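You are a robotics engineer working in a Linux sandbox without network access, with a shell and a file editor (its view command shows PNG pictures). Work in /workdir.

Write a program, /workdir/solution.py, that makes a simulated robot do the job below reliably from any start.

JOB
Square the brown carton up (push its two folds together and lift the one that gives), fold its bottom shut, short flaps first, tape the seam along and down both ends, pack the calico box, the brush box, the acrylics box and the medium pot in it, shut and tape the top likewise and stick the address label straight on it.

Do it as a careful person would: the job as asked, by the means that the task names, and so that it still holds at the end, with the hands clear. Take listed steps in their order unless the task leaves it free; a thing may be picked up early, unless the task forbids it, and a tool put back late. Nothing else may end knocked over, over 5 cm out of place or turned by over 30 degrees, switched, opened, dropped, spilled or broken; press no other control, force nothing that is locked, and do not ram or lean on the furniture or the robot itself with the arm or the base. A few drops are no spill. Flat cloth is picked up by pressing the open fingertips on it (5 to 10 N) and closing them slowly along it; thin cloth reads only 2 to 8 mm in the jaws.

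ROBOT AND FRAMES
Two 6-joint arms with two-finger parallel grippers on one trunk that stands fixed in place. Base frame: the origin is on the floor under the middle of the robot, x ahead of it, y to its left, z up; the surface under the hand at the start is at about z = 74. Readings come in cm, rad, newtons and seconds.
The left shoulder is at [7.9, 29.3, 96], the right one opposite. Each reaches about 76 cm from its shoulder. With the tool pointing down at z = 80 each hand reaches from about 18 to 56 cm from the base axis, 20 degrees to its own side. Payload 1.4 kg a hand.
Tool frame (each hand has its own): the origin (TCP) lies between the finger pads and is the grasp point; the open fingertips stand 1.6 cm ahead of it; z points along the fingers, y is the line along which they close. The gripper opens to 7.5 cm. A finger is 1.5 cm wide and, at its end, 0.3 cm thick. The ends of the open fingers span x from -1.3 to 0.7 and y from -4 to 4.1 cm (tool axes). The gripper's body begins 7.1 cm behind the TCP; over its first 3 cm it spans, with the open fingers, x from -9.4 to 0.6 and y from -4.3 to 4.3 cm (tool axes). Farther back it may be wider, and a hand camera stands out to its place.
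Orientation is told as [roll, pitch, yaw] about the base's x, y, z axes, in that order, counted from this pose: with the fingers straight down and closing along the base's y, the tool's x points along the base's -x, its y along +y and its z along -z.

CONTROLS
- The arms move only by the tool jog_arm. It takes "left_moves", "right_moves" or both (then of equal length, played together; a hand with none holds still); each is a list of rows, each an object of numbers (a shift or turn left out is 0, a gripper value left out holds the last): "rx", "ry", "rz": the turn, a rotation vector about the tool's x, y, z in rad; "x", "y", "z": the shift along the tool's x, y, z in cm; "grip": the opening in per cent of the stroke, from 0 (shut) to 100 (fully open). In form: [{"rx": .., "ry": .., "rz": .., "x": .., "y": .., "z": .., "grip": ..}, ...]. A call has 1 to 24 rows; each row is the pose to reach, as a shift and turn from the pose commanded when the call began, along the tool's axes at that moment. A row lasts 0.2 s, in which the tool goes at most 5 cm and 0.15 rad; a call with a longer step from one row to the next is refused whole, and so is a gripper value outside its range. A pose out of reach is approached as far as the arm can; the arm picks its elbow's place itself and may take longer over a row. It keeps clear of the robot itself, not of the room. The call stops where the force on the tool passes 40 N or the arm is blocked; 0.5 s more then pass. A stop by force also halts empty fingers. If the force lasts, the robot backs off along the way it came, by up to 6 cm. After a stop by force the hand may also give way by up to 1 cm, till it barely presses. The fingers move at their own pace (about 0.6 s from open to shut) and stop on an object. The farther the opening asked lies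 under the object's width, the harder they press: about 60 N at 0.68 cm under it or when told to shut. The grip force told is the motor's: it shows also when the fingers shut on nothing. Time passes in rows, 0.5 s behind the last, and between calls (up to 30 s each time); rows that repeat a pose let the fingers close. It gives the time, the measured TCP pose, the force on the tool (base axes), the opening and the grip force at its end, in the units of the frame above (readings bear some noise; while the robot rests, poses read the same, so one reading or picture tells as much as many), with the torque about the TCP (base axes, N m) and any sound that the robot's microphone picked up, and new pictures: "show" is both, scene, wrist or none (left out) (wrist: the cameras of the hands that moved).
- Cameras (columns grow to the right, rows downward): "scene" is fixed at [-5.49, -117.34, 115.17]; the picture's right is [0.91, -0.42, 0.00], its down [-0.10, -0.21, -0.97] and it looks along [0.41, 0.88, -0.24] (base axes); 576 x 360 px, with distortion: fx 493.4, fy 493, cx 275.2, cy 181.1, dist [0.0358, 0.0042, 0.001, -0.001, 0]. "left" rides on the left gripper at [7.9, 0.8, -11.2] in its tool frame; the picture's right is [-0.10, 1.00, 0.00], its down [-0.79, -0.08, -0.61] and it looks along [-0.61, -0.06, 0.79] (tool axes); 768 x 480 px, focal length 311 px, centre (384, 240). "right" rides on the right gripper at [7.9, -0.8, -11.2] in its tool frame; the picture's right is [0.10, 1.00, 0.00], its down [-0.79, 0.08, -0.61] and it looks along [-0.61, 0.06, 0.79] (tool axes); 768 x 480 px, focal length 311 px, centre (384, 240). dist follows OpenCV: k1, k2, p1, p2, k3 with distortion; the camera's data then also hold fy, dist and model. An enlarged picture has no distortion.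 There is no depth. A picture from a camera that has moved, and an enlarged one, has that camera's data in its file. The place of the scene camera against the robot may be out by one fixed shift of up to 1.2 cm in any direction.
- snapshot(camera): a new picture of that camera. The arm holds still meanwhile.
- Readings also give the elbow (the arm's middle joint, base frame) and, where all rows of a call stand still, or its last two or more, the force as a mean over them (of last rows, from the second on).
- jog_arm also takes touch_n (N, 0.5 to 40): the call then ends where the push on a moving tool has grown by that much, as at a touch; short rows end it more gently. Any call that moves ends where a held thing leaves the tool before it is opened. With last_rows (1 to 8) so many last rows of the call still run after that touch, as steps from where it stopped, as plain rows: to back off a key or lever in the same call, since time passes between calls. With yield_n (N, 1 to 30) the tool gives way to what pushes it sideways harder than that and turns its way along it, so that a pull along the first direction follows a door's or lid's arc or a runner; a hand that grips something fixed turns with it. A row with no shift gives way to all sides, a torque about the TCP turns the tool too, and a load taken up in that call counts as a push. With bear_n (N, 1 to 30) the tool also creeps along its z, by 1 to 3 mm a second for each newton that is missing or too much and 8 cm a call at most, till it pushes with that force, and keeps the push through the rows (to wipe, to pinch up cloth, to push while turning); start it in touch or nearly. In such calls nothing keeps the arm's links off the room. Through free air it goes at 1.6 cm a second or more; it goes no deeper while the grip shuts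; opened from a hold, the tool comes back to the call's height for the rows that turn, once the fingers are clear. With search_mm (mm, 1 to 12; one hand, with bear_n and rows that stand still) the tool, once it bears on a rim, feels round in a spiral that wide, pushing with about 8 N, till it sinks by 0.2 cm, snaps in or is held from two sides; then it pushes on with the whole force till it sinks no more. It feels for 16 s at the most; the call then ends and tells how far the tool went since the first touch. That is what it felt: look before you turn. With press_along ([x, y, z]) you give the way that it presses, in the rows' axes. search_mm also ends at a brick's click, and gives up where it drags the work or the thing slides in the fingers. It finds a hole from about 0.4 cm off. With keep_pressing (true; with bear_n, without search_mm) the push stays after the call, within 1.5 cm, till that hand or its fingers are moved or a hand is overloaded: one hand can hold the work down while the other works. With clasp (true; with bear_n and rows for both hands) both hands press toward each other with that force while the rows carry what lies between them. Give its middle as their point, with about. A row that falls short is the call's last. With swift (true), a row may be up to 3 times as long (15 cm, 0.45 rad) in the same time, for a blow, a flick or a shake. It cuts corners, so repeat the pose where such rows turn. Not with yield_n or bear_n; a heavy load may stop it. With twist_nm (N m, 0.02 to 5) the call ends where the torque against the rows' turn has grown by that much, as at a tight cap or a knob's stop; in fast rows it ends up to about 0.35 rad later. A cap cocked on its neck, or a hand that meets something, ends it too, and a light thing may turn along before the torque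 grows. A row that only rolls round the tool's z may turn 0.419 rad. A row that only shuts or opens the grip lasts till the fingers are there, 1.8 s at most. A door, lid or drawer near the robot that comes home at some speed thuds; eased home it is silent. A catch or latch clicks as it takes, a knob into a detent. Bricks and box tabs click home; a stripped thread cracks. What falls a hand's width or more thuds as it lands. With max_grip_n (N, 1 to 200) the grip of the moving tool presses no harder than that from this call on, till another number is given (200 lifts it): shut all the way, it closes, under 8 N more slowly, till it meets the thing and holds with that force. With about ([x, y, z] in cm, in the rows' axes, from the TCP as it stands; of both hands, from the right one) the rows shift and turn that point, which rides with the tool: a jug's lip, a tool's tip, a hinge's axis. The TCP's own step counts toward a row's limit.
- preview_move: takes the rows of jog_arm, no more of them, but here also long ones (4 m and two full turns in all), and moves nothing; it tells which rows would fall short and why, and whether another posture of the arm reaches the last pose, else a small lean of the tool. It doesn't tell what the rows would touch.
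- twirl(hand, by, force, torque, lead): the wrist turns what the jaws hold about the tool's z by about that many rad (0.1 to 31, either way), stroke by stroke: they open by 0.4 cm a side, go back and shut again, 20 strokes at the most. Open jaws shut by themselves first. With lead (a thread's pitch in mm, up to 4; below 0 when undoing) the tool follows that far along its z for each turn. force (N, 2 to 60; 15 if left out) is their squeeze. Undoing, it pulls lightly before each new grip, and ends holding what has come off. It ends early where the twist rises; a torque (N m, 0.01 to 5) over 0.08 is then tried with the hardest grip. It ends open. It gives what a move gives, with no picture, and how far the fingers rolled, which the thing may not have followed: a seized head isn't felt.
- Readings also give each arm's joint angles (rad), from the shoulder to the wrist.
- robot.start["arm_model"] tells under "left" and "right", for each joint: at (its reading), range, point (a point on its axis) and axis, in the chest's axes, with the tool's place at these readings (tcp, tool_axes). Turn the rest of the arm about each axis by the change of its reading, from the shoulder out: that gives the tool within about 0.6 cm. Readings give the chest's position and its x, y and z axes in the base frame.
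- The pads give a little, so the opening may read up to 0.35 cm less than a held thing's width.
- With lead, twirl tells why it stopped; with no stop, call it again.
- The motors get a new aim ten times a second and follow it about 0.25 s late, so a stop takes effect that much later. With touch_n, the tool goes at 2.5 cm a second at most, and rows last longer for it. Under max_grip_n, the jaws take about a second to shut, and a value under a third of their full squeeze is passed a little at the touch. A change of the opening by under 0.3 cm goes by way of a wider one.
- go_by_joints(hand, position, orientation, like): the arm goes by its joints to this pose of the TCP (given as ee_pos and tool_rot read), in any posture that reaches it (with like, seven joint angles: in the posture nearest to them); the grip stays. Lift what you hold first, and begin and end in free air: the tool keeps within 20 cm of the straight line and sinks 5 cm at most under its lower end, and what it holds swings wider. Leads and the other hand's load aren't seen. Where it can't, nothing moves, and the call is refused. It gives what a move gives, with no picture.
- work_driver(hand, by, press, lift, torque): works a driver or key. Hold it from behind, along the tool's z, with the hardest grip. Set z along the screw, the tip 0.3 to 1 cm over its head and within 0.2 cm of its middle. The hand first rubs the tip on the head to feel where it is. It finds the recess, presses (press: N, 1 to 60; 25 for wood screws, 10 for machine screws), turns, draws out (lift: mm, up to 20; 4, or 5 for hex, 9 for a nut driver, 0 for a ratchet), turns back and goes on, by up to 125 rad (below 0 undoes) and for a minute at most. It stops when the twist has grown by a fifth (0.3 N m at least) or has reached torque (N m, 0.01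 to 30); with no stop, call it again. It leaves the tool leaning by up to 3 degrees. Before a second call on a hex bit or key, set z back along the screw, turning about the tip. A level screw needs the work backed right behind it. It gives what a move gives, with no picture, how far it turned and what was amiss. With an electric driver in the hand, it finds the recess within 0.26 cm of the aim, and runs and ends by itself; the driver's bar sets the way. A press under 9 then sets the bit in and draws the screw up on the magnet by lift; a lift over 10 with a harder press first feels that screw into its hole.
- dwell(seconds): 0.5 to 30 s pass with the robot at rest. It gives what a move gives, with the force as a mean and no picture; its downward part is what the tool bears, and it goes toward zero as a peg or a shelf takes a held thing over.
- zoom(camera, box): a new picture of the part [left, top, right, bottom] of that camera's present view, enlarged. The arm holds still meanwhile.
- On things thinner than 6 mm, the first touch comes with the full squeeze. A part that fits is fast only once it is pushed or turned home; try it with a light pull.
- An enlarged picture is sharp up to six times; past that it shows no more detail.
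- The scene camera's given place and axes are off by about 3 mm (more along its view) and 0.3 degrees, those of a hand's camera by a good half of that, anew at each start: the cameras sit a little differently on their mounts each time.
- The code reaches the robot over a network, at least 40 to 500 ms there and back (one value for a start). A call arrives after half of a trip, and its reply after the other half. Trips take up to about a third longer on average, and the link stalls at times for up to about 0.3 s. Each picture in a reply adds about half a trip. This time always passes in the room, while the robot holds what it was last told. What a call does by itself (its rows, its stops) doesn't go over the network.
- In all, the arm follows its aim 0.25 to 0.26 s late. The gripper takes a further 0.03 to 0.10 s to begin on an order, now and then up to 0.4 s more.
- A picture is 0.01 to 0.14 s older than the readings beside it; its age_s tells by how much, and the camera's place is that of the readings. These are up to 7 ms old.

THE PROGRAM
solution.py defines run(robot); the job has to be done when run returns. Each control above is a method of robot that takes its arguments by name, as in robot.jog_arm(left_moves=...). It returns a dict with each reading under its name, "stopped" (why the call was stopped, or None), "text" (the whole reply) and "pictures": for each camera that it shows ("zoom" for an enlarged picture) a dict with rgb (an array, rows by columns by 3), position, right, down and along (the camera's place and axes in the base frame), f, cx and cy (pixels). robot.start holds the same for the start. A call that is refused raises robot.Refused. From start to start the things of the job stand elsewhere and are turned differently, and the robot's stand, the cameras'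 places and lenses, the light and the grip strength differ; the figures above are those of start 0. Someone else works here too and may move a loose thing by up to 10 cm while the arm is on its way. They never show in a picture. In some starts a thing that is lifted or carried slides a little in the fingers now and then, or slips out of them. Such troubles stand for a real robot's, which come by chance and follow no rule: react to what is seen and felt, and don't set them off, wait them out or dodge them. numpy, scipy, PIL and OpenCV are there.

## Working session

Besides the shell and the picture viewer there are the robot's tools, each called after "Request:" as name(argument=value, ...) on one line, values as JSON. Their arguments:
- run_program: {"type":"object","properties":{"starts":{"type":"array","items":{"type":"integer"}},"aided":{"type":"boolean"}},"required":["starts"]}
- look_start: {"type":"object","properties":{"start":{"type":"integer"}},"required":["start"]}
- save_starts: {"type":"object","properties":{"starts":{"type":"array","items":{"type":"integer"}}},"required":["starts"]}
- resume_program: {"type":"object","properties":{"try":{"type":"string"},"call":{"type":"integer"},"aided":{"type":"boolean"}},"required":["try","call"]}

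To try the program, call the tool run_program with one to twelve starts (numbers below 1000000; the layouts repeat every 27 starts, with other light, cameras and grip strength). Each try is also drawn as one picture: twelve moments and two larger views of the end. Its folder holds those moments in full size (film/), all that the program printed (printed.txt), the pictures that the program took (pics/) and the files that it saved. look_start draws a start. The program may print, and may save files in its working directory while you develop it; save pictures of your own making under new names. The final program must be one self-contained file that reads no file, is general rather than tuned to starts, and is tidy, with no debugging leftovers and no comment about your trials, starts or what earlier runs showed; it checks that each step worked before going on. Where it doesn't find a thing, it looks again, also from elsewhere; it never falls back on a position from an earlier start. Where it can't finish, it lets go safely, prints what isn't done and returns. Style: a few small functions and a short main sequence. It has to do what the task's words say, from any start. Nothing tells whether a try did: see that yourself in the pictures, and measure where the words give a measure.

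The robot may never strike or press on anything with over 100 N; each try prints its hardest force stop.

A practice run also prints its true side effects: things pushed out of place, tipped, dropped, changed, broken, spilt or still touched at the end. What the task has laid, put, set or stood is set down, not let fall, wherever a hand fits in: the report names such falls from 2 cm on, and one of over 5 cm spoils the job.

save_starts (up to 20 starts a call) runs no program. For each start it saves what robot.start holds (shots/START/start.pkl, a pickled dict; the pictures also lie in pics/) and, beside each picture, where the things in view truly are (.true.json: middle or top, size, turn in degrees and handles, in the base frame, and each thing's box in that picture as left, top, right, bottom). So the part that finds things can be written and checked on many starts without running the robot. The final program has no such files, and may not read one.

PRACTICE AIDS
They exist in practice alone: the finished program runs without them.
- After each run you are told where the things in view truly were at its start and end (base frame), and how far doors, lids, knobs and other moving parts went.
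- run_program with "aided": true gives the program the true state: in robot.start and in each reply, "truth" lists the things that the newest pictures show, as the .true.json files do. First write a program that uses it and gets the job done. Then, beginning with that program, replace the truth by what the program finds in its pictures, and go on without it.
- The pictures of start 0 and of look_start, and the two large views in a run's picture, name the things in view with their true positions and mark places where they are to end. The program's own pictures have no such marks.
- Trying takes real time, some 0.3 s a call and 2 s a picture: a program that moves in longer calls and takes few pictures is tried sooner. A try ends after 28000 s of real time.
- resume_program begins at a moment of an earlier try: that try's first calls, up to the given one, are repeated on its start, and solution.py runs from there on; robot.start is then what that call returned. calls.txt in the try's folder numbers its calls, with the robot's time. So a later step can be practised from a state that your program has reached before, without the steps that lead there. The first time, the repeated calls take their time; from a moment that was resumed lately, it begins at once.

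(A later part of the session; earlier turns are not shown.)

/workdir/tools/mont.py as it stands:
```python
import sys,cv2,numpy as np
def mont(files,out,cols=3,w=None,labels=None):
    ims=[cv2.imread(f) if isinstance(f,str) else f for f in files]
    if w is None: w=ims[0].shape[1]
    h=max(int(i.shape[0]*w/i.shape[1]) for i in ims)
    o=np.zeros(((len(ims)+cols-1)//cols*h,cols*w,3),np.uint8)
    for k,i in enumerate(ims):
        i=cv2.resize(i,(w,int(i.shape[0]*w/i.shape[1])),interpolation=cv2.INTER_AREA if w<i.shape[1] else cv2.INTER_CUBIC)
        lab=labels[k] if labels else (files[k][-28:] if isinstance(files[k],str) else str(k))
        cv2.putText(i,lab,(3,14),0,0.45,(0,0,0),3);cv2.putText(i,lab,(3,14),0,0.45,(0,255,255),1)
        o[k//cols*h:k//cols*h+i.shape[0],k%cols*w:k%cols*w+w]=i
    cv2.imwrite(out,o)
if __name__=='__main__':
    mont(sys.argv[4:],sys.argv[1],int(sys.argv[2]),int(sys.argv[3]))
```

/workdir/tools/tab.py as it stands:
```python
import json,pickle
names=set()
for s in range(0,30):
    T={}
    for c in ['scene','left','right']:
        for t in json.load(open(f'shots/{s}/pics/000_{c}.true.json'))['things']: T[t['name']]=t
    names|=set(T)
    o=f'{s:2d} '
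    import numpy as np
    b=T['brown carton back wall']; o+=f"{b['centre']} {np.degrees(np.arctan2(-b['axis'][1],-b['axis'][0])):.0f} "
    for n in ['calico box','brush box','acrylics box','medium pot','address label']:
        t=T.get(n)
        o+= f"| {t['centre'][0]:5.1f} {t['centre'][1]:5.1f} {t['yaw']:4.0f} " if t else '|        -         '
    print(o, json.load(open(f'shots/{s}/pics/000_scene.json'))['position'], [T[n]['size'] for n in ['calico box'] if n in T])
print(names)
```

Request:
run_program(starts=[0], aided=true)

```text
start 0: the program ran to its end; ended at 1 s after 8 calls; force stops 0; side effects: none; picture: runs/003_start0/film.png
truly, at the start (base frame, cm): brown carton middle [52.0, -15.9, 74.2], turned -97.0 degrees; calico box middle [40.8, 2.0, 75.8], turned 14.0 degrees; brown carton inside top [47.8, -15.3, 81.8], turned -97.0 degrees; brush box middle [42.7, 11.3, 75.0], turned 22.0 degrees; acrylics box middle [30.5, 20.4, 75.7], turned 176.0 degrees; medium pot middle [58.1, 25.1, 75.9], turned -75.0 degrees; address label middle [61.5, 11.3, 81.5], turned -99.0 degrees; brown carton front bottom flap middle [43.4, -14.8, 74.2], turned to 0.0 degrees (shut 90.0, open 0.0); brown carton back bottom flap middle [41.5, -29.6, 75.1], turned to 0.0 degrees (shut 90.0, open 0.0); brown carton left bottom flap middle [44.3, -11.3, 74.8], turned to 0.0 degrees (shut 90.0, open 0.0); brown carton right bottom flap middle [41.5, -33.2, 74.4], turned to -0.0 degrees (shut 90.0, open 0.0); brown carton back wall middle [50.1, -30.7, 75.1], turned to 178.0 degrees (shut 90.0, open 0.0); brown carton left wall middle [52.5, -12.4, 74.8], turned to 2.0 degrees (shut 90.0, open 0.0); brown carton right wall middle [49.7, -34.2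, 74.4], turned to 2.0 degrees (shut 90.0, open 0.0); brown carton front top flap middle [60.6, -17.0, 74.2], turned to 0.0 degrees (shut 90.0, open 0.0); brown carton back top flap middle [58.7, -31.8, 75.1], turned to 0.0 degrees (shut 90.0, open 0.0)
truly, at the end (base frame, cm): brown carton middle [52.0, -15.9, 74.2], turned -97.0 degrees; calico box middle [40.8, 2.0, 75.8], turned 14.0 degrees; brown carton inside top [47.8, -15.3, 81.8], turned -97.0 degrees; brush box middle [42.7, 11.3, 75.0], turned 22.0 degrees; acrylics box middle [30.5, 20.4, 75.7], turned 176.0 degrees; medium pot middle [58.1, 25.1, 75.9], turned -75.0 degrees; address label middle [61.5, 11.3, 81.5], turned -99.0 degrees; brown carton front bottom flap middle [43.4, -14.8, 74.2], turned to 0.0 degrees (shut 90.0, open 0.0); brown carton back bottom flap middle [41.5, -29.6, 75.1], turned to 0.0 degrees (shut 90.0, open 0.0); brown carton left bottom flap middle [44.3, -11.3, 74.8], turned to 0.0 degrees (shut 90.0, open 0.0); brown carton right bottom flap middle [41.5, -33.2, 74.4], turned to -0.0 degrees (shut 90.0, open 0.0); brown carton back wall middle [50.1, -30.7, 75.1], turned to 178.0 degrees (shut 90.0, open 0.0); brown carton left wall middle [52.5, -12.4, 74.8], turned to 2.0 degrees (shut 90.0, open 0.0); brown carton right wall middle [49.7, -34.2, 74.4], turned to 2.0 degrees (shut 90.0, open 0.0); brown carton front top flap middle [60.6, -17.0, 74.2], turned to 0.0 degrees (shut 90.0, open 0.0); brown carton back top flap middle [58.7, -31.8, 75.1], turned to 0.0 degrees (shut 90.0, open 0.0)
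truly, parts that move: brown carton front bottom flap turns from 90 (shut) to 0 (open) degrees: 0 at the start, 0 to 0 on the way, 0 at the end; brown carton back bottom flap turns from 90 (shut) to 0 (open) degrees: 0 at the start, 0 to 0 on the way, 0 at the end; brown carton left bottom flap turns from 90 (shut) to 0 (open) degrees: 0 at the start, 0 to 0 on the way, 0 at the end; brown carton right bottom flap turns from 90 (shut) to 0 (open) degrees: -0 at the start, -0 to -0 on the way, -0 at the end; brown carton back wall turns from 90 (shut) to 0 (open) degrees: 178 at the start, 178 to 178 on the way, 178 at the end; brown carton left wall turns from 90 (shut) to 0 (open) degrees: 2 at the start, 2 to 2 on the way, 2 at the end; brown carton right wall turns from 90 (shut) to 0 (open) degrees: 2 at the start, 2 to 2 on the way, 2 at the end; brown carton front top flap turns from 90 (shut) to 0 (open) degrees: 0 at the start, 0 to 0 on the way, 0 at the end
arton right bottom flap', 'centre': [41.5, -33.2, 74.4], 'handles': [[38.8, -30.4, 74.4]], 'moves': 'turns', 'axis': [0.13, 0.99, -0.03], 'pivot': [45.3, -33.7, 74.4], 'now': -0.0, 'shut_open': [90.0, 0.0]}, {'name': 'brown carton back wall', 'centre': [50.1, -30.7, 75.1], 'moves': 'turns', 'axis': [-0.99, 0.13, 0.0], 'pivot': [48.7, -41.6, 74.9], 'now': 178.0, 'shut_open': [90.0, 0.0]}, {'name': 'brown carton left wall', 'centre': [52.5, -12.4, 74.8], 'moves': 'turns', 'axis': [-0.99, 0.13, 0.0], 'pivot': [51.5, -19.8, 74.9], 'now': 2.0, 'shut_open': [90.0, 0.0]}, {'name': 'brown carton right wall', 'centre': [49.7, -34.2, 74.4], 'moves': 'turns', 'axis': [-0.99, 0.13, 0.0], 'pivot': [50.6, -26.8, 74.3], 'now': 2.0, 'shut_open': [90.0, 0.0]}, {'name': 'brown carton front top flap', 'centre': [60.6, -17.0,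 74.2], 'handles': [[63.5, -17.3, 74.2]], 'moves': 'turns', 'axis': [-0.13, -0.99, 0.0], 'pivot': [56.8, -16.5, 74.2], 'now': 0.0, 'shut_open': [90.0, 0.0]}, {'name': 'brown carton back top flap', 'centre': [58.7, -31.8, 75.1], 'handles': [[61.6, -32.2, 75.1]], 'moves': 'turns', 'axis': [0.13, 0.99, 0.0], 'pivot': [54.9, -31.3, 75.1], 'now': 0.0, 'shut_open': [90.0, 0.0]}], 'pictures': {'zoom': {'position': array([  -5.49, -117.34,  115.17]), 'right': array([ 0.9055, -0.4244,  0.    ]), 'down': array([-0.0999, -0.2132, -0.9719]), 'along': array([ 0.4125,  0.88  , -0.2354]), 'f': 3213.4, 'cx': 110.1, 'cy': 137.3, 'age_s': 0.103, 'rgb': array([[[ 49,  42,  34],
        [ 48,  42,  33],
        [ 53,  45,  34],
        ...,
        [191, 169, 144],
        [194, 171, 144],
        [197, 172, 142]],

       [[ 47,  41,  33],
        [ 50,  42,  35],
        [ 52,  43,  35],
        ...,
        [193, 172, 143],
        [193, 170, 141],
        [193, 169, 139]],

       [[ 48,  38,  33],
        [ 51,  43,  36],
        [ 51,  45,  36],
        ...,
        [194, 174, 147],
        [193, 172, 144],
        [191, 170, 143]],

       ...,

       [[118, 101,  76],
        [111,  95,  71],
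        [109,  94,  68],
        ...,
        [119, 128, 130],
        [118, 127, 130],
        [116, 124, 126]],

       [[120, 102,  80],
        [114,  96,  73],
        [115,  99,  73],
        ...,
        [118, 128, 128],
        [116, 125, 126],
        [117, 125, 126]],

       [[113,  96,  74],
        [113,  97,  72],
        [115,  99,  73],
        ...,
        [118, 128, 129],
        [120, 130, 130],
        [117, 125, 127]]], shape=(358, 576, 3), dtype=uint8)}}}
```

```bash
cd /workdir; ls -R runs/003_start0 | head -50; head -c 600 runs/003_start0/printed.txt; cat runs/003_start0/calls.txt; python3 tools/mont.py tmp/a.png 3 640 runs/003_start0/pics/*zoom*.png
```

```text
runs/003_start0:
calls.txt
film
film.png
pics
printed.txt
solution.py

runs/003_start0/film:
00_0s.png
01_0s.png
02_0s.png
03_0s.png
04_0s.png
05_0s.png
06_1s.png
07_1s.png
08_1s.png
09_1s.png
10_1s.png
11_1s.png

runs/003_start0/pics:
000_left.json
000_left.png
000_right.json
000_right.png
000_scene.json
000_scene.png
001_zoom.json
001_zoom.png
002_zoom.json
002_zoom.png
003_zoom.json
003_zoom.png
004_zoom.json
004_zoom.png
005_zoom.json
005_zoom.png
006_zoom.json
006_zoom.png
007_zoom.json
007_zoom.png
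008_zoom.json
008_zoom.png
['Refused', 'start']
{'stopped': None, 'text': '6.51 times; it has an f, cx and cy of its own', '6.51 times; it has an f, cx and cy of its own': '', 'truth': [{'name': 'brown carton', 'centre': [52.0, -15.9, 74.2], 'size': [22.0, 9.6, 0.4], 'yaw': -97.0, 'tilt': 0, 'foot_top_z': [74.0, 74.3]}, {'name': 'calico box', 'centre': [40.8, 2.0, 75.8], 'size': [17.0, 4.0, 3.6], 'yaw': 14.0, 'tilt': 0, 'foot_top_z': [74.0, 77.6]}, {'name': 'brown carton inside', 'top': [47.8, -15.3, 81.8], 'size': [20.8, 13.8], 'yaw': -97.0}, {'name': 'brush box', 'centre': [42.7, 11.3, 75.0], 'size': [16.5, 3.0, 2.0],1 0.1 s zoom
2 0.2 s zoom
3 0.3 s zoom
4 0.5 s zoom
5 0.6 s zoom
6 0.7 s zoom
7 0.8 s zoom
8 1.0 s zoom
```

View /workdir/tmp/a.png

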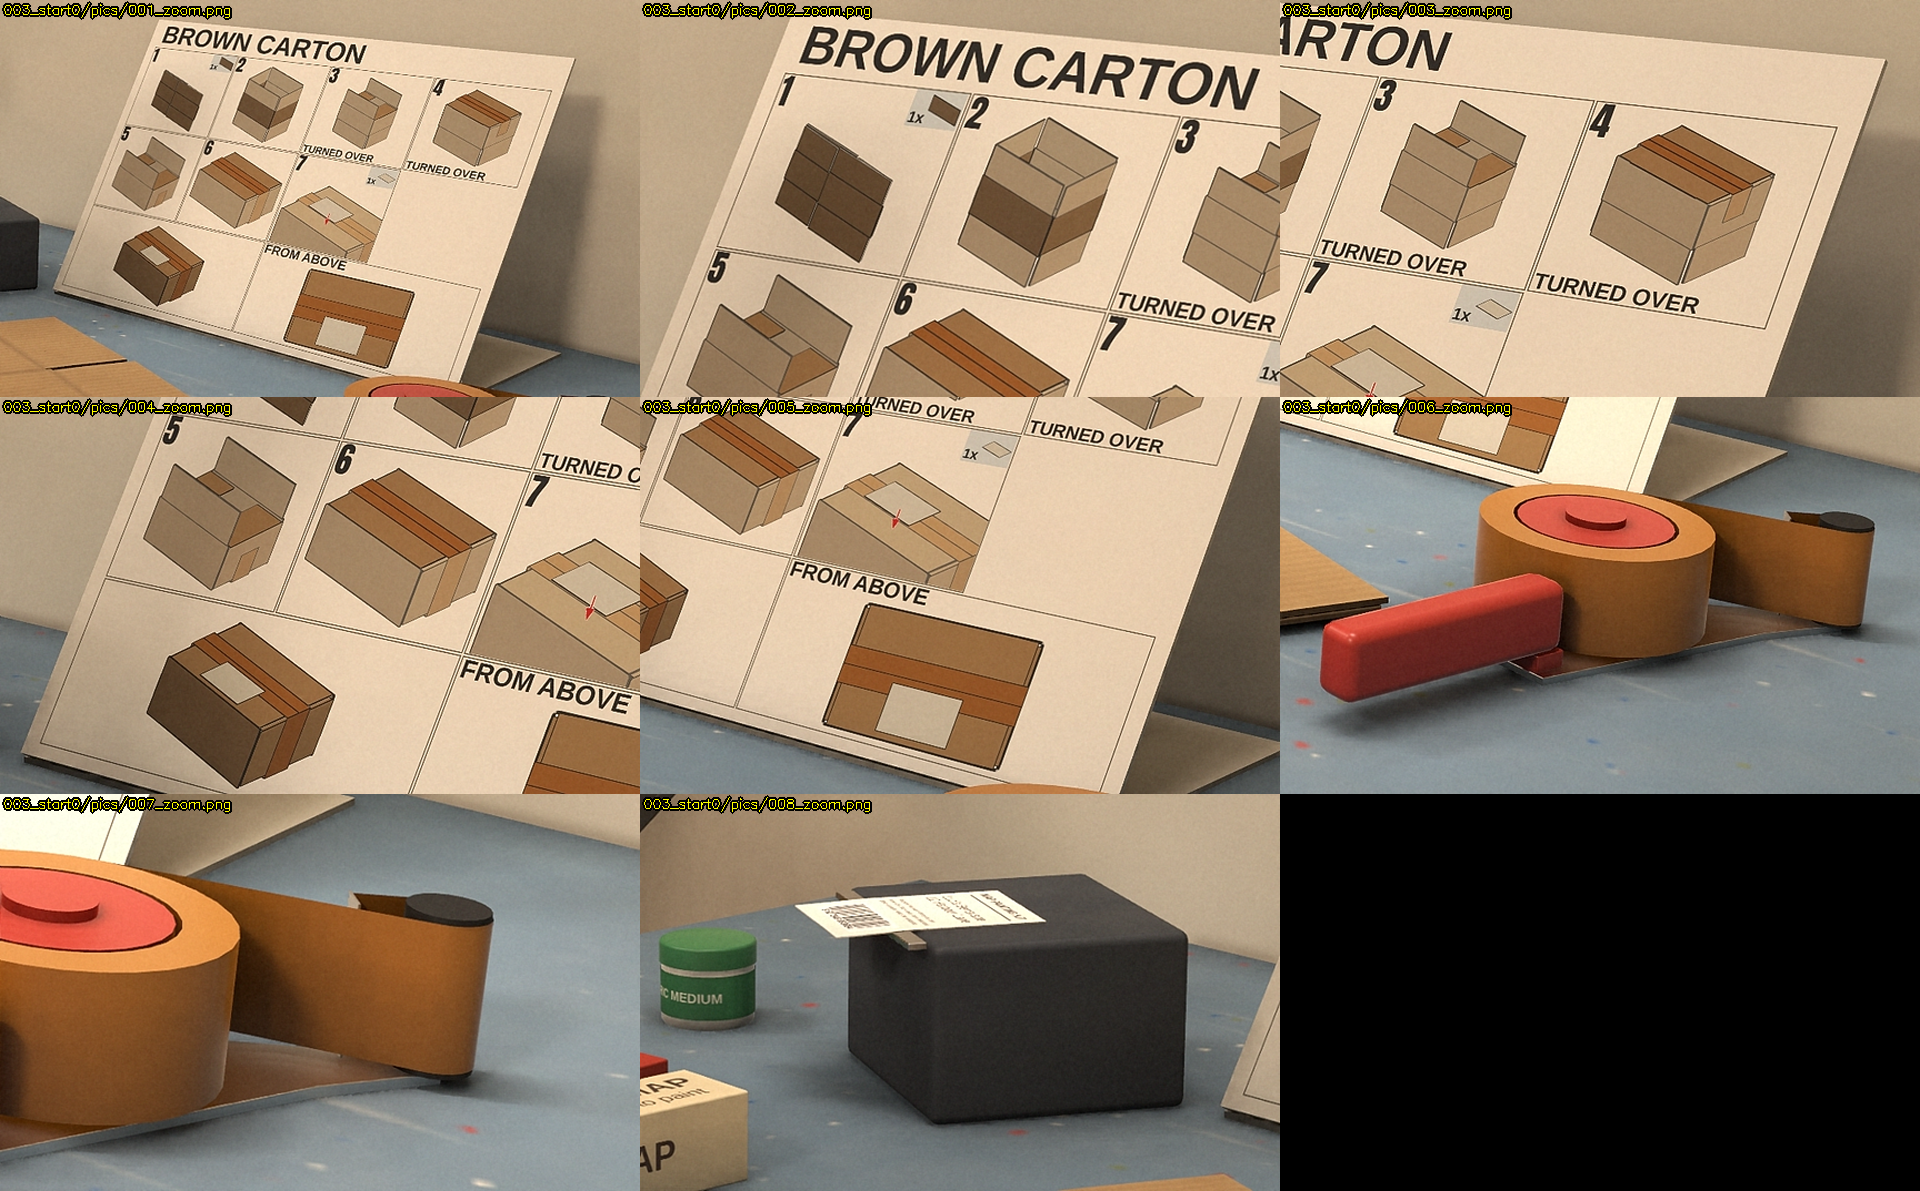

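```bash
cd /workdir; cat > tools/camerr.py <<'E'
import json,pickle,numpy as np
from scipy.optimize import least_squares
from scipy.spatial.transform import Rotation as Ro
np.set_printoptions(precision=2,suppress=True,linewidth=200)
def corners(t):
    R=Ro.from_euler('z',t['yaw'],degrees=True).as_matrix()
    return np.array([t['centre']+R@(np.array(t['size'])*[a,b,c]/2) for a in(-1,1) for b in (-1,1) for c in (-1,1)])
for s in range(0,20):
  o=f'{s} '
  for c in ['left','right','scene']:
    cam=json.load(open(f'shots/{s}/pics/000_{c}.json'))
    W,H=(576,360) if c=='scene' else (768,480)
    T=[t for t in json.load(open(f'shots/{s}/pics/000_{c}.true.json'))['things'] if 'box' in t and t['name'] in('calico box','brush box','acrylics box','address label','brown carton')]
    R0=np.array([cam['right'],cam['down'],cam['along']]).T;p0=np.array(cam['position'])
    tcp=np.array(pickle.load(open(f'shots/{s}/start.pkl','rb')).get(c+'_ee_pos',p0))
    def res(x):
        D=Ro.from_rotvec(x[:3]).as_matrix();R=D@R0;p=tcp+D@(p0-tcp)+x[3:]
        r=[]
        for t in T:
            q=(corners(t)-p)@R;uv=q[:,:2]/q[:,2:]*cam['f']+[cam['cx'],cam['cy']]
            b=np.r_[uv.min(0),uv.max(0)];tb=np.array(t['box'])
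            ok=(tb>0)&(tb<[W,H,W,H])
            if ok.all(): r+=list((b-tb))
        return np.r_[r,x[3:]*0.5,x[:3]*1]
    f=least_squares(res,np.zeros(6))
    o+=f'| {c[0]} n{len(f.fun)//4-1} {np.degrees(f.x[:3])} {f.x[3:]} r0 {np.abs(res(np.zeros(6))).max():.0f} r{np.abs(f.fun).max():.1f} '
  print(o)
E
python3 tools/camerr.py
sed -i "s/b=T\['brown carton back wall'\];/b=T.get('brown carton back wall',dict(centre=[0,0,0],axis=[1,0,0]));/; s/, \[T\[n\]\['size'\].*$/)/" tools/tab.py; python3 tools/tab.py
```

```text
0 | l n4 [-8.34  2.94 -3.38] [ 1.56  3.55 -0.23] r0 57 r13.5 | r n3 [ 5.64  0.46 -7.33] [ 0.25 -0.76 -0.06] r0 46 r4.4 | s n4 [ 0.39 -0.91  0.18] [-0.79 -0.96 -1.66] r0 6 r5.0 
1 | l n5 [-9.44 -5.67 -2.55] [-1.54  4.03  0.41] r0 45 r30.4 | r n4 [-0.43 -5.93  1.83] [-0.26  2.01  1.27] r0 30 r1.8 | s n4 [-1.56 -1.73  1.3 ] [-2.14 -7.71  4.88] r0 13 r12.3 
2 | l n3 [ -9.25 -11.81  -2.57] [-2.81  2.5  -1.93] r0 54 r12.6 | r n4 [-3.18 -2.46  0.8 ] [ 0.31  0.27 -0.26] r0 33 r1.7 | s n4 [ 0.03 -0.22  0.13] [-0.84 -0.74  0.58] r0 5 r0.8 
3 | l n2 [ 1.9  -2.17 -0.78] [0.11 1.15 0.52] r0 28 r0.6 | r n3 [ 1.3   3.92 -0.86] [-0.12 -0.58  0.35] r0 25 r2.4 | s n4 [-0.25 -0.16  0.46] [-0.54 -0.31 -0.24] r0 6 r1.3 
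4 | l n3 [-1.29  0.26  2.77] [-0.01  0.21  0.27] r0 19 r4.8 | r n3 [-0.7  -3.59 -2.56] [-0.33  0.3  -0.08] r0 21 r0.8 | s n4 [ 0.65 -1.28  0.66] [-1.27 -0.55 -1.96] r0 10 r6.0 
5 | l n4 [-17.82  11.3  -11.31] [10.96  9.16 -8.14] r0 167 r36.5 | r n2 [-2.82 -1.76  2.85] [-0.29  0.04  0.59] r0 10 r0.5 | s n4 [-0.4  -0.2  -0.24] [-0.17 -0.67  0.17] r0 4 r0.6 
6 | l n3 [-14.14  18.25  -3.47] [ 9.48 15.04  1.2 ] r0 115 r44.3 | r n3 [-8.09  0.81  1.65] [0.07 0.71 7.06] r0 22 r5.7 | s n4 [-2.27 -2.73  1.96] [  0.39 -11.25   7.83] r0 44 r34.1 
7 | l n5 [-11.92   6.71  -4.31] [ 2.54  4.55 -6.14] r0 131 r37.0 | r n3 [ 0.29 -5.78 -5.28] [-3.5   0.14  0.19] r0 32 r21.2 | s n4 [-0.43  0.26 -0.26] [ 0.3  -0.44  0.21] r0 4 r0.9 
8 | l n5 [-10.24  -5.68  -0.51] [-0.53  3.86  0.2 ] r0 58 r18.7 | r n4 [ 1.95 -3.6  -4.85] [-1.86 -0.21  0.07] r0 27 r9.3 | s n4 [-0.01 -0.82  0.1 ] [0.39 0.13 0.17] r0 5 r1.7 
9 | l n4 [-9.71  7.89  1.57] [ 1.16 -0.41 -3.23] r0 68 r5.7 | r n4 [-10.78  -3.83 -11.25] [-7.28  5.84  8.79] r0 47 r23.9 | s n4 [ 0.29 -0.31  0.  ] [-1.08 -0.89 -1.05] r0 4 r0.6 
10 | l n5 [-10.8   -1.57   0.23] [-1.63  3.89 -2.57] r0 40 r16.7 | r n3 [-9.57 -4.26  3.96] [-1.73  2.29  5.65] r0 21 r8.4 | s n4 [-0.92  0.71 -0.39] [-1.68 -7.05  3.63] r0 47 r35.5 
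11 | l n5 [-5.39 -5.28 -0.43] [-1.38  2.86 -1.51] r0 40 r17.9 | r n3 [-3.31 -0.01  0.14] [-0.01  0.13  1.04] r0 11 r2.0 | s n4 [ 0.2  -0.16  0.6 ] [ 0.29  0.34 -0.84] r0 4 r0.9 
12 | l n4 [-10.22  -8.56   0.47] [-3.08  3.16 -4.72] r0 45 r20.0 | r n3 [-2.35 -2.71  0.29] [-1.06  0.63  2.04] r0 13 r3.0 | s n4 [ 0.05 -0.21  0.16] [-0.21 -0.76  0.31] r0 3 r2.3 
13 | l n4 [-6.47 -8.87 -1.31] [-1.62  3.02 -2.9 ] r0 41 r11.7 | r n3 [ 0.75  1.8  -0.78] [-0.7  -2.18 -0.72] r0 36 r17.0 | s n4 [ 0.17 -0.24 -0.4 ] [-0.34 -0.29 -0.03] r0 3 r0.8 
14 | l n4 [-25.24 -11.69 -10.52] [-0.57  8.12 -7.72] r0 125 r30.9 | r n4 [ 3.65 -1.87 -2.26] [-1.59 -1.66 -0.92] r0 24 r17.2 | s n4 [ 0.24 -0.92 -0.33] [-0.84 -1.34 -1.29] r0 11 r7.5 
15 | l n4 [-24.66   4.38  -7.38] [ 3.45 11.21 -5.44] r0 121 r38.6 | r n3 [ 1.44 -0.13 -1.45] [ 0.06 -1.33 -0.85] r0 23 r8.3 | s n4 [ 1.33 -1.38 -0.52] [-2.43 -1.81 -2.18] r0 12 r11.0 
16 | l n5 [-19.97  -6.19  -6.06] [-0.9   6.86 -2.39] r0 139 r33.5 | r n5 [-5.57 -3.15 -0.52] [-2.03  1.58  6.07] r0 38 r15.3 | s n4 [-0.37 -0.36  0.08] [-0.03 -1.19 -0.25] r0 9 r2.1 
17 | l n5 [-12.96   9.45 -10.39] [10.72 11.1  -2.08] r0 154 r48.4 | r n3 [-1.86  2.96 -4.85] [ 0.37 -0.48 -0.03] r0 49 r1.0 | s n4 [ 0.7  -1.43 -3.13] [-5.73 -4.07  0.02] r0 17 r8.3 
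18 | l n5 [-8.45 -2.19  1.44] [-2.15  3.12  0.75] r0 39 r27.9 | r n3 [-1.14  0.19 -3.24] [-0.09  0.26  0.5 ] r0 23 r0.4 | s n4 [ 0.63 -1.73  0.32] [-1.39 -1.67 -1.18] r0 14 r7.6 
19 | l n3 [ 2.91 -5.71 -1.17] [-0.16  2.12  1.34] r0 33 r3.5 | r n2 [-4.51 -1.37 -3.87] [-1.37  0.25  5.12] r0 23 r4.1 | s n5 [ 0.02  7.71 -8.66] [18.3   5.99  1.55] r0 64 r29.2 
 0 [50.1, -30.7, 75.1] -7 |  40.8   2.0   14 |  42.7  11.3   22 |  30.5  20.4  176 |  58.1  25.1  -75 |  61.5  11.3  -99  [-5.49, -117.34, 115.17]
 1 [55.4, -30.6, 75.1] 12 |  35.0  -1.7   29 |  35.4   5.4   13 |  26.8  19.9 -138 |  38.7  26.0 -125 |  45.8  15.9  -57  [-11.31, -124.97, 113.74]
 2 [50.2, -19.8, 75.1] 13 |  37.0  10.6   12 |  33.8  16.9   14 |  24.0  24.3 -137 |  39.2  31.8  147 |  48.4  24.1  -55  [53.05, -85.94, 113.26]
 3 [49.1, -26.0, 75.1] 13 |  36.6   0.4   16 |  35.1  10.4    3 |  31.1  26.1  119 |  45.2  18.5 -107 |  55.5  13.6  -74  [49.13, -99.16, 115.42]
 4 [0, 0, 0] 180 |  42.9  -4.7   13 |  41.3   4.4   34 |  39.2  19.9   48 |  54.2  11.6  -47 |  61.1   2.8  -57  [50.03, -106.8, 123.54]
 5 [0, 0, 0] 180 |  38.9   2.8   17 |  35.1  10.3   32 |  24.5  15.7  147 |  43.8  19.9   64 |  55.2  11.0  -77  [33.68, -101.26, 105.6]
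 6 [0, 0, 0] 180 |  46.1  -2.7   11 |  45.2   1.6    8 |  37.4  19.0   53 |  41.9  12.9  -42 |  58.1  16.0  -54  [-7.39, -127.6, 122.79]
 7 [0, 0, 0] 180 |  43.7  -3.3   31 |  35.1   4.4   37 |  34.3  23.1 -121 |  54.6  20.7 -112 |  59.9   8.4  -77  [41.59, -103.34, 120.67]
 8 [49.4, -29.5, 75.1] -3 |  34.5   3.0   13 |  32.8   8.3   10 |  43.3  19.8 -145 |  30.6  24.4  175 |  56.5  12.6  -82  [27.6, -122.91, 128.1]
 9 [0, 0, 0] 180 |  45.6   1.4   11 |  38.0   6.0   41 |  32.2  22.7  101 |  51.5  18.0   67 |  59.9  12.6 -102  [46.51, -100.55, 117.44]
10 [52.7, -36.9, 75.1] 12 |  43.6  -5.1    3 |  44.4   0.4   13 |  33.1   7.5    5 |  53.3  13.7   61 |  60.4   4.8  -70  [55.03, -100.57, 110.81]
11 [53.6, -37.2, 75.1] 11 |  44.0   0.2    7 |  36.0  -4.7   -5 |  30.9  10.3   40 |  29.9  20.7 -139 |  52.4  11.5  -50  [44.53, -135.53, 124.86]
12 [52.0, -19.4, 75.1] 16 |  40.2  11.0   16 |  38.2  17.8   16 |  28.8  26.2  -21 |  38.5  32.8   59 |  56.1  21.8  -74  [35.51, -86.07, 108.26]
13 [52.5, -37.1, 75.1] 12 |  43.4  -2.2   30 |  39.3   4.8   29 |  28.0  14.3    6 |  35.9  23.1 -129 |  58.7   9.2  -65  [28.22, -97.03, 122.05]
14 [55.2, -24.3, 75.1] 21 |  33.9   1.6   24 |  37.5   8.3   28 |  31.0  19.8   64 |  39.6  27.0   97 |  53.5  16.1  -94  [24.45, -122.04, 133.15]
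15 [51.4, -21.5, 75.1] 12 |  36.6  11.3    3 |  36.8  19.6   37 |  28.2  30.4    1 |  50.7  33.6 -124 |  57.5  22.1  -77  [32.06, -83.32, 119.95]
16 [52.0, -26.4, 75.1] 16 |  39.8   4.5   20 |  38.9  25.7  -47 |  34.2  15.8   18 |  27.4  26.7  160 |  53.3  22.9  -71  [44.73, -90.48, 112.37]
17 [0, 0, 0] 180 |  44.2  -0.8   20 |  47.8  18.0 -136 |  33.1  17.6  159 |  43.1  28.3   -4 |  55.4   9.8  -60  [52.24, -96.1, 129.82]
18 [53.7, -26.7, 75.1] 8 |  40.8   7.6   15 |  40.0  13.4   18 |  36.2  29.7   10 |  50.9  29.8 -145 |  59.9  23.5  -57  [58.21, -84.56, 122.61]
19 [25.7, -32.0, 75.1] -41 |  46.7  -3.1  -16 |  43.9   5.3  -22 |  46.5  22.8   96 |  57.5   8.2 -144 |  65.8  -2.6 -140  [58.0, 84.72, 116.89]
20 [0, 0, 0] 180 |  43.7  -6.7   16 |  41.8   0.1   16 |  35.9   6.2   16 |  43.7  17.7  -92 |  59.6   4.1  -74  [51.34, -106.05, 125.59]
21 [0, 0, 0] 180 |  48.5  -4.5   14 |  38.9  -0.8   51 |  40.0  19.8  151 |  49.1  13.1  107 |  58.5   6.9  -76  [41.03, -109.84, 108.1]
22 [52.0, -26.4, 75.1] 16 |  40.2   4.0   16 |  38.2  10.7   16 |  27.9  18.3 -150 |  46.8  27.6   43 |  56.1  14.8  -74  [57.28, -87.36, 124.0]
23 [44.5, -32.0, 75.1] -1 |  35.4   1.9   21 |  34.4   5.6   20 |  27.8  24.9 -142 |  41.0  21.2  159 |  52.0  16.0  -72  [18.26, -128.87, 113.37]
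24 [55.0, -31.1, 75.1] 5 |  40.3  -0.6   12 |  39.9   4.5    8 |  43.7  22.1   93 |  28.4  12.0 -133 |  54.6  11.4  -97  [49.88, -130.28, 123.11]
25 [49.5, -27.6, 75.1] 3 |  36.6   0.4   16 |  36.8   6.3   11 |  27.7  18.4 -111 |  46.3  25.9   19 |  53.1  14.5  -98  [36.58, -121.88, 134.84]
26 [0, 0, 0] 180 |  38.7  -0.8   17 |  38.7   5.1   21 |  33.1  14.8 -136 |  46.2  24.3  169 |  55.4   9.8  -59  [-31.47, 46.12, 130.94]
27 [0, 0, 0] 180 |  40.8   2.0   14 |  42.7  11.3   22 |  30.5  20.4  176 |  58.1  25.1  -75 |  61.5  11.3  -99  [46.06, -130.69, 137.35]
28 [0, 0, 0] 180 |  35.0  -1.7   29 |  35.4   5.4   13 |  26.8  19.9 -138 |  38.7  26.0 -125 |  45.8  15.9  -57  [-4.03, -92.58, 114.71]
29 [50.2, -19.8, 75.1] 13 |  37.0  10.6   11 |  33.8  16.9   14 |  24.0  24.3 -137 |  39.2  31.7  147 |  48.4  24.0  -55  [56.83, -86.02, 109.97]
{'carton leaflet', 'used flat brush', 'brown carton left bottom flap', 'brown carton back top flap', 'medium pot', 'brush box', 'acrylics box', 'brown carton back bottom flap', 'brown carton left top flap', 'address label', 'brown carton inside', 'used round brush', 'brown carton left wall', 'brown carton right wall', 'brown carton front bottom flap', 'brown carton front top flap', 'used filbert brush', 'brown carton back wall', 'brown brush pot', 'brown carton right bottom flap', 'label feeder', 'calico box', 'brown carton'}
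```

```bash
cd /workdir; python3 tools/mont.py tmp/a.png 3 640 $(for i in 19 26 17; do echo shots/$i/pics/000_scene.png shots/$i/pics/000_right.png shots/$i/pics/000_left.png; done); cat > tools/tab2.py <<'E'
import json,pickle,numpy as np
for s in range(0,40):
    T={}
    for c in ['scene','left','right']:
        for t in json.load(open(f'shots/{s}/pics/000_{c}.true.json'))['things']: T[t['name']]=t
    b=T.get('brown carton back bottom flap')
    d=pickle.load(open(f'shots/{s}/start.pkl','rb'))
    if b:
        a=-np.array(b['axis']); u=np.array([a[1],-a[0],0]); c=np.array(b['pivot'])+a*7.5+u*4.8
        o=f"flat centre {c[0]:.1f} {c[1]:.1f} yaw {np.degrees(np.arctan2(u[1],u[0])):.0f}"
    else: o='-'
    print(s,o,[(n,T[n]['centre'],T[n]['size'],T[n]['yaw']) for n in('carton leaflet','label feeder') if n in T], d['right_ee_pos'])
E
python3 tools/tab2.py
```

```text
0 flat centre 51.0 -23.3 yaw -7 [] [33.87, -20.13, 95.43]
1 flat centre 53.8 -23.2 yaw 12 [('label feeder', [49.0, 17.9, 77.7], [12.0, 11.8, 7.5], -57.0)] [30.23, -12.9, 95.62]
2 flat centre 48.5 -12.6 yaw 13 [('label feeder', [51.5, 26.2, 77.7], [12.0, 11.8, 7.5], -55.0)] [25.64, -8.84, 101.45]
3 flat centre 47.6 -18.7 yaw 13 [] [35.67, -16.8, 95.55]
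4 flat centre 52.6 -29.2 yaw 6 [] [29.25, -16.08, 100.93]
5 flat centre 47.1 -22.5 yaw -9 [] [30.39, -13.62, 95.52]
6 flat centre 55.3 -27.7 yaw 6 [] [34.2, -19.46, 95.43]
7 flat centre 52.2 -29.9 yaw 12 [] [34.62, -18.72, 95.49]
8 flat centre 49.8 -21.9 yaw -3 [('label feeder', [60.3, 13.1, 77.7], [12.0, 11.8, 7.5], -82.0)] [30.28, -13.58, 100.04]
9 flat centre 55.0 -26.0 yaw 9 [] [29.64, -14.98, 101.75]
10 flat centre 51.2 -29.5 yaw 12 [('label feeder', [64.0, 6.1, 77.7], [12.0, 11.8, 7.5], -70.0)] [32.95, -21.51, 98.64]
11 flat centre 52.2 -29.8 yaw 11 [('label feeder', [55.3, 14.0, 77.7], [12.0, 11.8, 7.5], -50.0)] [32.87, -21.78, 95.44]
12 flat centre 49.9 -12.2 yaw 16 [('label feeder', [59.7, 22.9, 77.7], [12.0, 11.8, 7.5], -74.0)] [25.48, -9.02, 100.58]
13 flat centre 51.0 -29.8 yaw 12 [('label feeder', [62.1, 10.8, 77.7], [12.0, 11.8, 7.5], -65.0)] [34.21, -19.48, 95.52]
14 flat centre 52.5 -17.3 yaw 21 [('label feeder', [57.3, 15.8, 77.7], [12.0, 11.8, 7.5], -94.0)] [31.51, -10.37, 98.83]
15 flat centre 49.8 -14.1 yaw 12 [('label feeder', [61.2, 23.0, 77.7], [12.0, 11.8, 7.5], -77.0)] [32.13, -8.79, 95.52]
16 flat centre 49.9 -19.3 yaw 16 [('label feeder', [56.9, 24.1, 77.7], [12.0, 11.8, 7.5], -71.0)] [30.58, -12.84, 95.47]
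17 flat centre 53.2 -26.6 yaw -10 [] [34.36, -19.22, 95.49]
18 flat centre 52.6 -19.2 yaw 8 [] [30.44, -13.67, 95.49]
19 flat centre 30.5 -26.3 yaw -41 [('carton leaflet', [59.5, -41.6, 87.3], [42.0, 19.3, 26.5], -119.0)] [30.92, -24.45, 98.03]
20 flat centre 53.4 -29.9 yaw 16 [] [33.03, -21.59, 97.48]
21 flat centre 54.2 -33.1 yaw -11 [] [30.06, -25.55, 102.66]
22 flat centre 49.9 -19.3 yaw 16 [('label feeder', [59.8, 15.8, 77.7], [12.0, 11.8, 7.5], -74.0)] [31.34, -11.33, 95.5]
23 flat centre 44.6 -24.4 yaw -1 [] [35.88, -22.86, 95.51]
24 flat centre 54.4 -23.6 yaw 5 [('label feeder', [58.4, 10.9, 77.7], [12.0, 11.8, 7.5], -97.0)] [28.62, -17.03, 102.15]
25 flat centre 49.0 -20.1 yaw 3 [('label feeder', [56.9, 14.0, 77.7], [12.0, 11.8, 7.5], -98.0)] [30.97, -11.91, 95.53]
26 - [] [35.34, -17.53, 95.49]
27 flat centre 51.0 -23.3 yaw -7 [] [29.32, -15.81, 102.14]
28 flat centre 53.8 -23.2 yaw 12 [] [28.15, -17.76, 99.35]
29 flat centre 48.5 -12.6 yaw 13 [('label feeder', [51.6, 26.2, 77.7], [12.0, 11.8, 7.5], -55.0)] [26.88, -5.32, 95.47]
30 flat centre 47.6 -18.7 yaw 13 [] [30.41, -13.76, 95.5]
31 flat centre 52.6 -29.2 yaw 6 [] [33.12, -21.4, 95.47]
32 flat centre 47.1 -22.5 yaw -9 [] [33.36, -20.94, 98.83]
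33 flat centre 55.3 -27.7 yaw 6 [('label feeder', [61.2, 18.3, 77.7], [12.0, 11.8, 7.5], -54.0)] [32.24, -22.74, 99.47]
34 flat centre 52.2 -29.9 yaw 12 [] [31.46, -23.76, 101.51]
35 flat centre 49.8 -21.9 yaw -3 [] [35.45, -17.03, 95.53]
36 flat centre 55.0 -26.1 yaw 9 [] [29.6, -15.21, 98.71]
37 flat centre 51.2 -29.5 yaw 12 [] [28.0, -18.02, 100.71]
38 flat centre 52.2 -29.8 yaw 11 [] [28.77, -16.8, 101.34]
39 flat centre 49.9 -12.2 yaw 16 [] [26.87, -4.58, 95.48]
```

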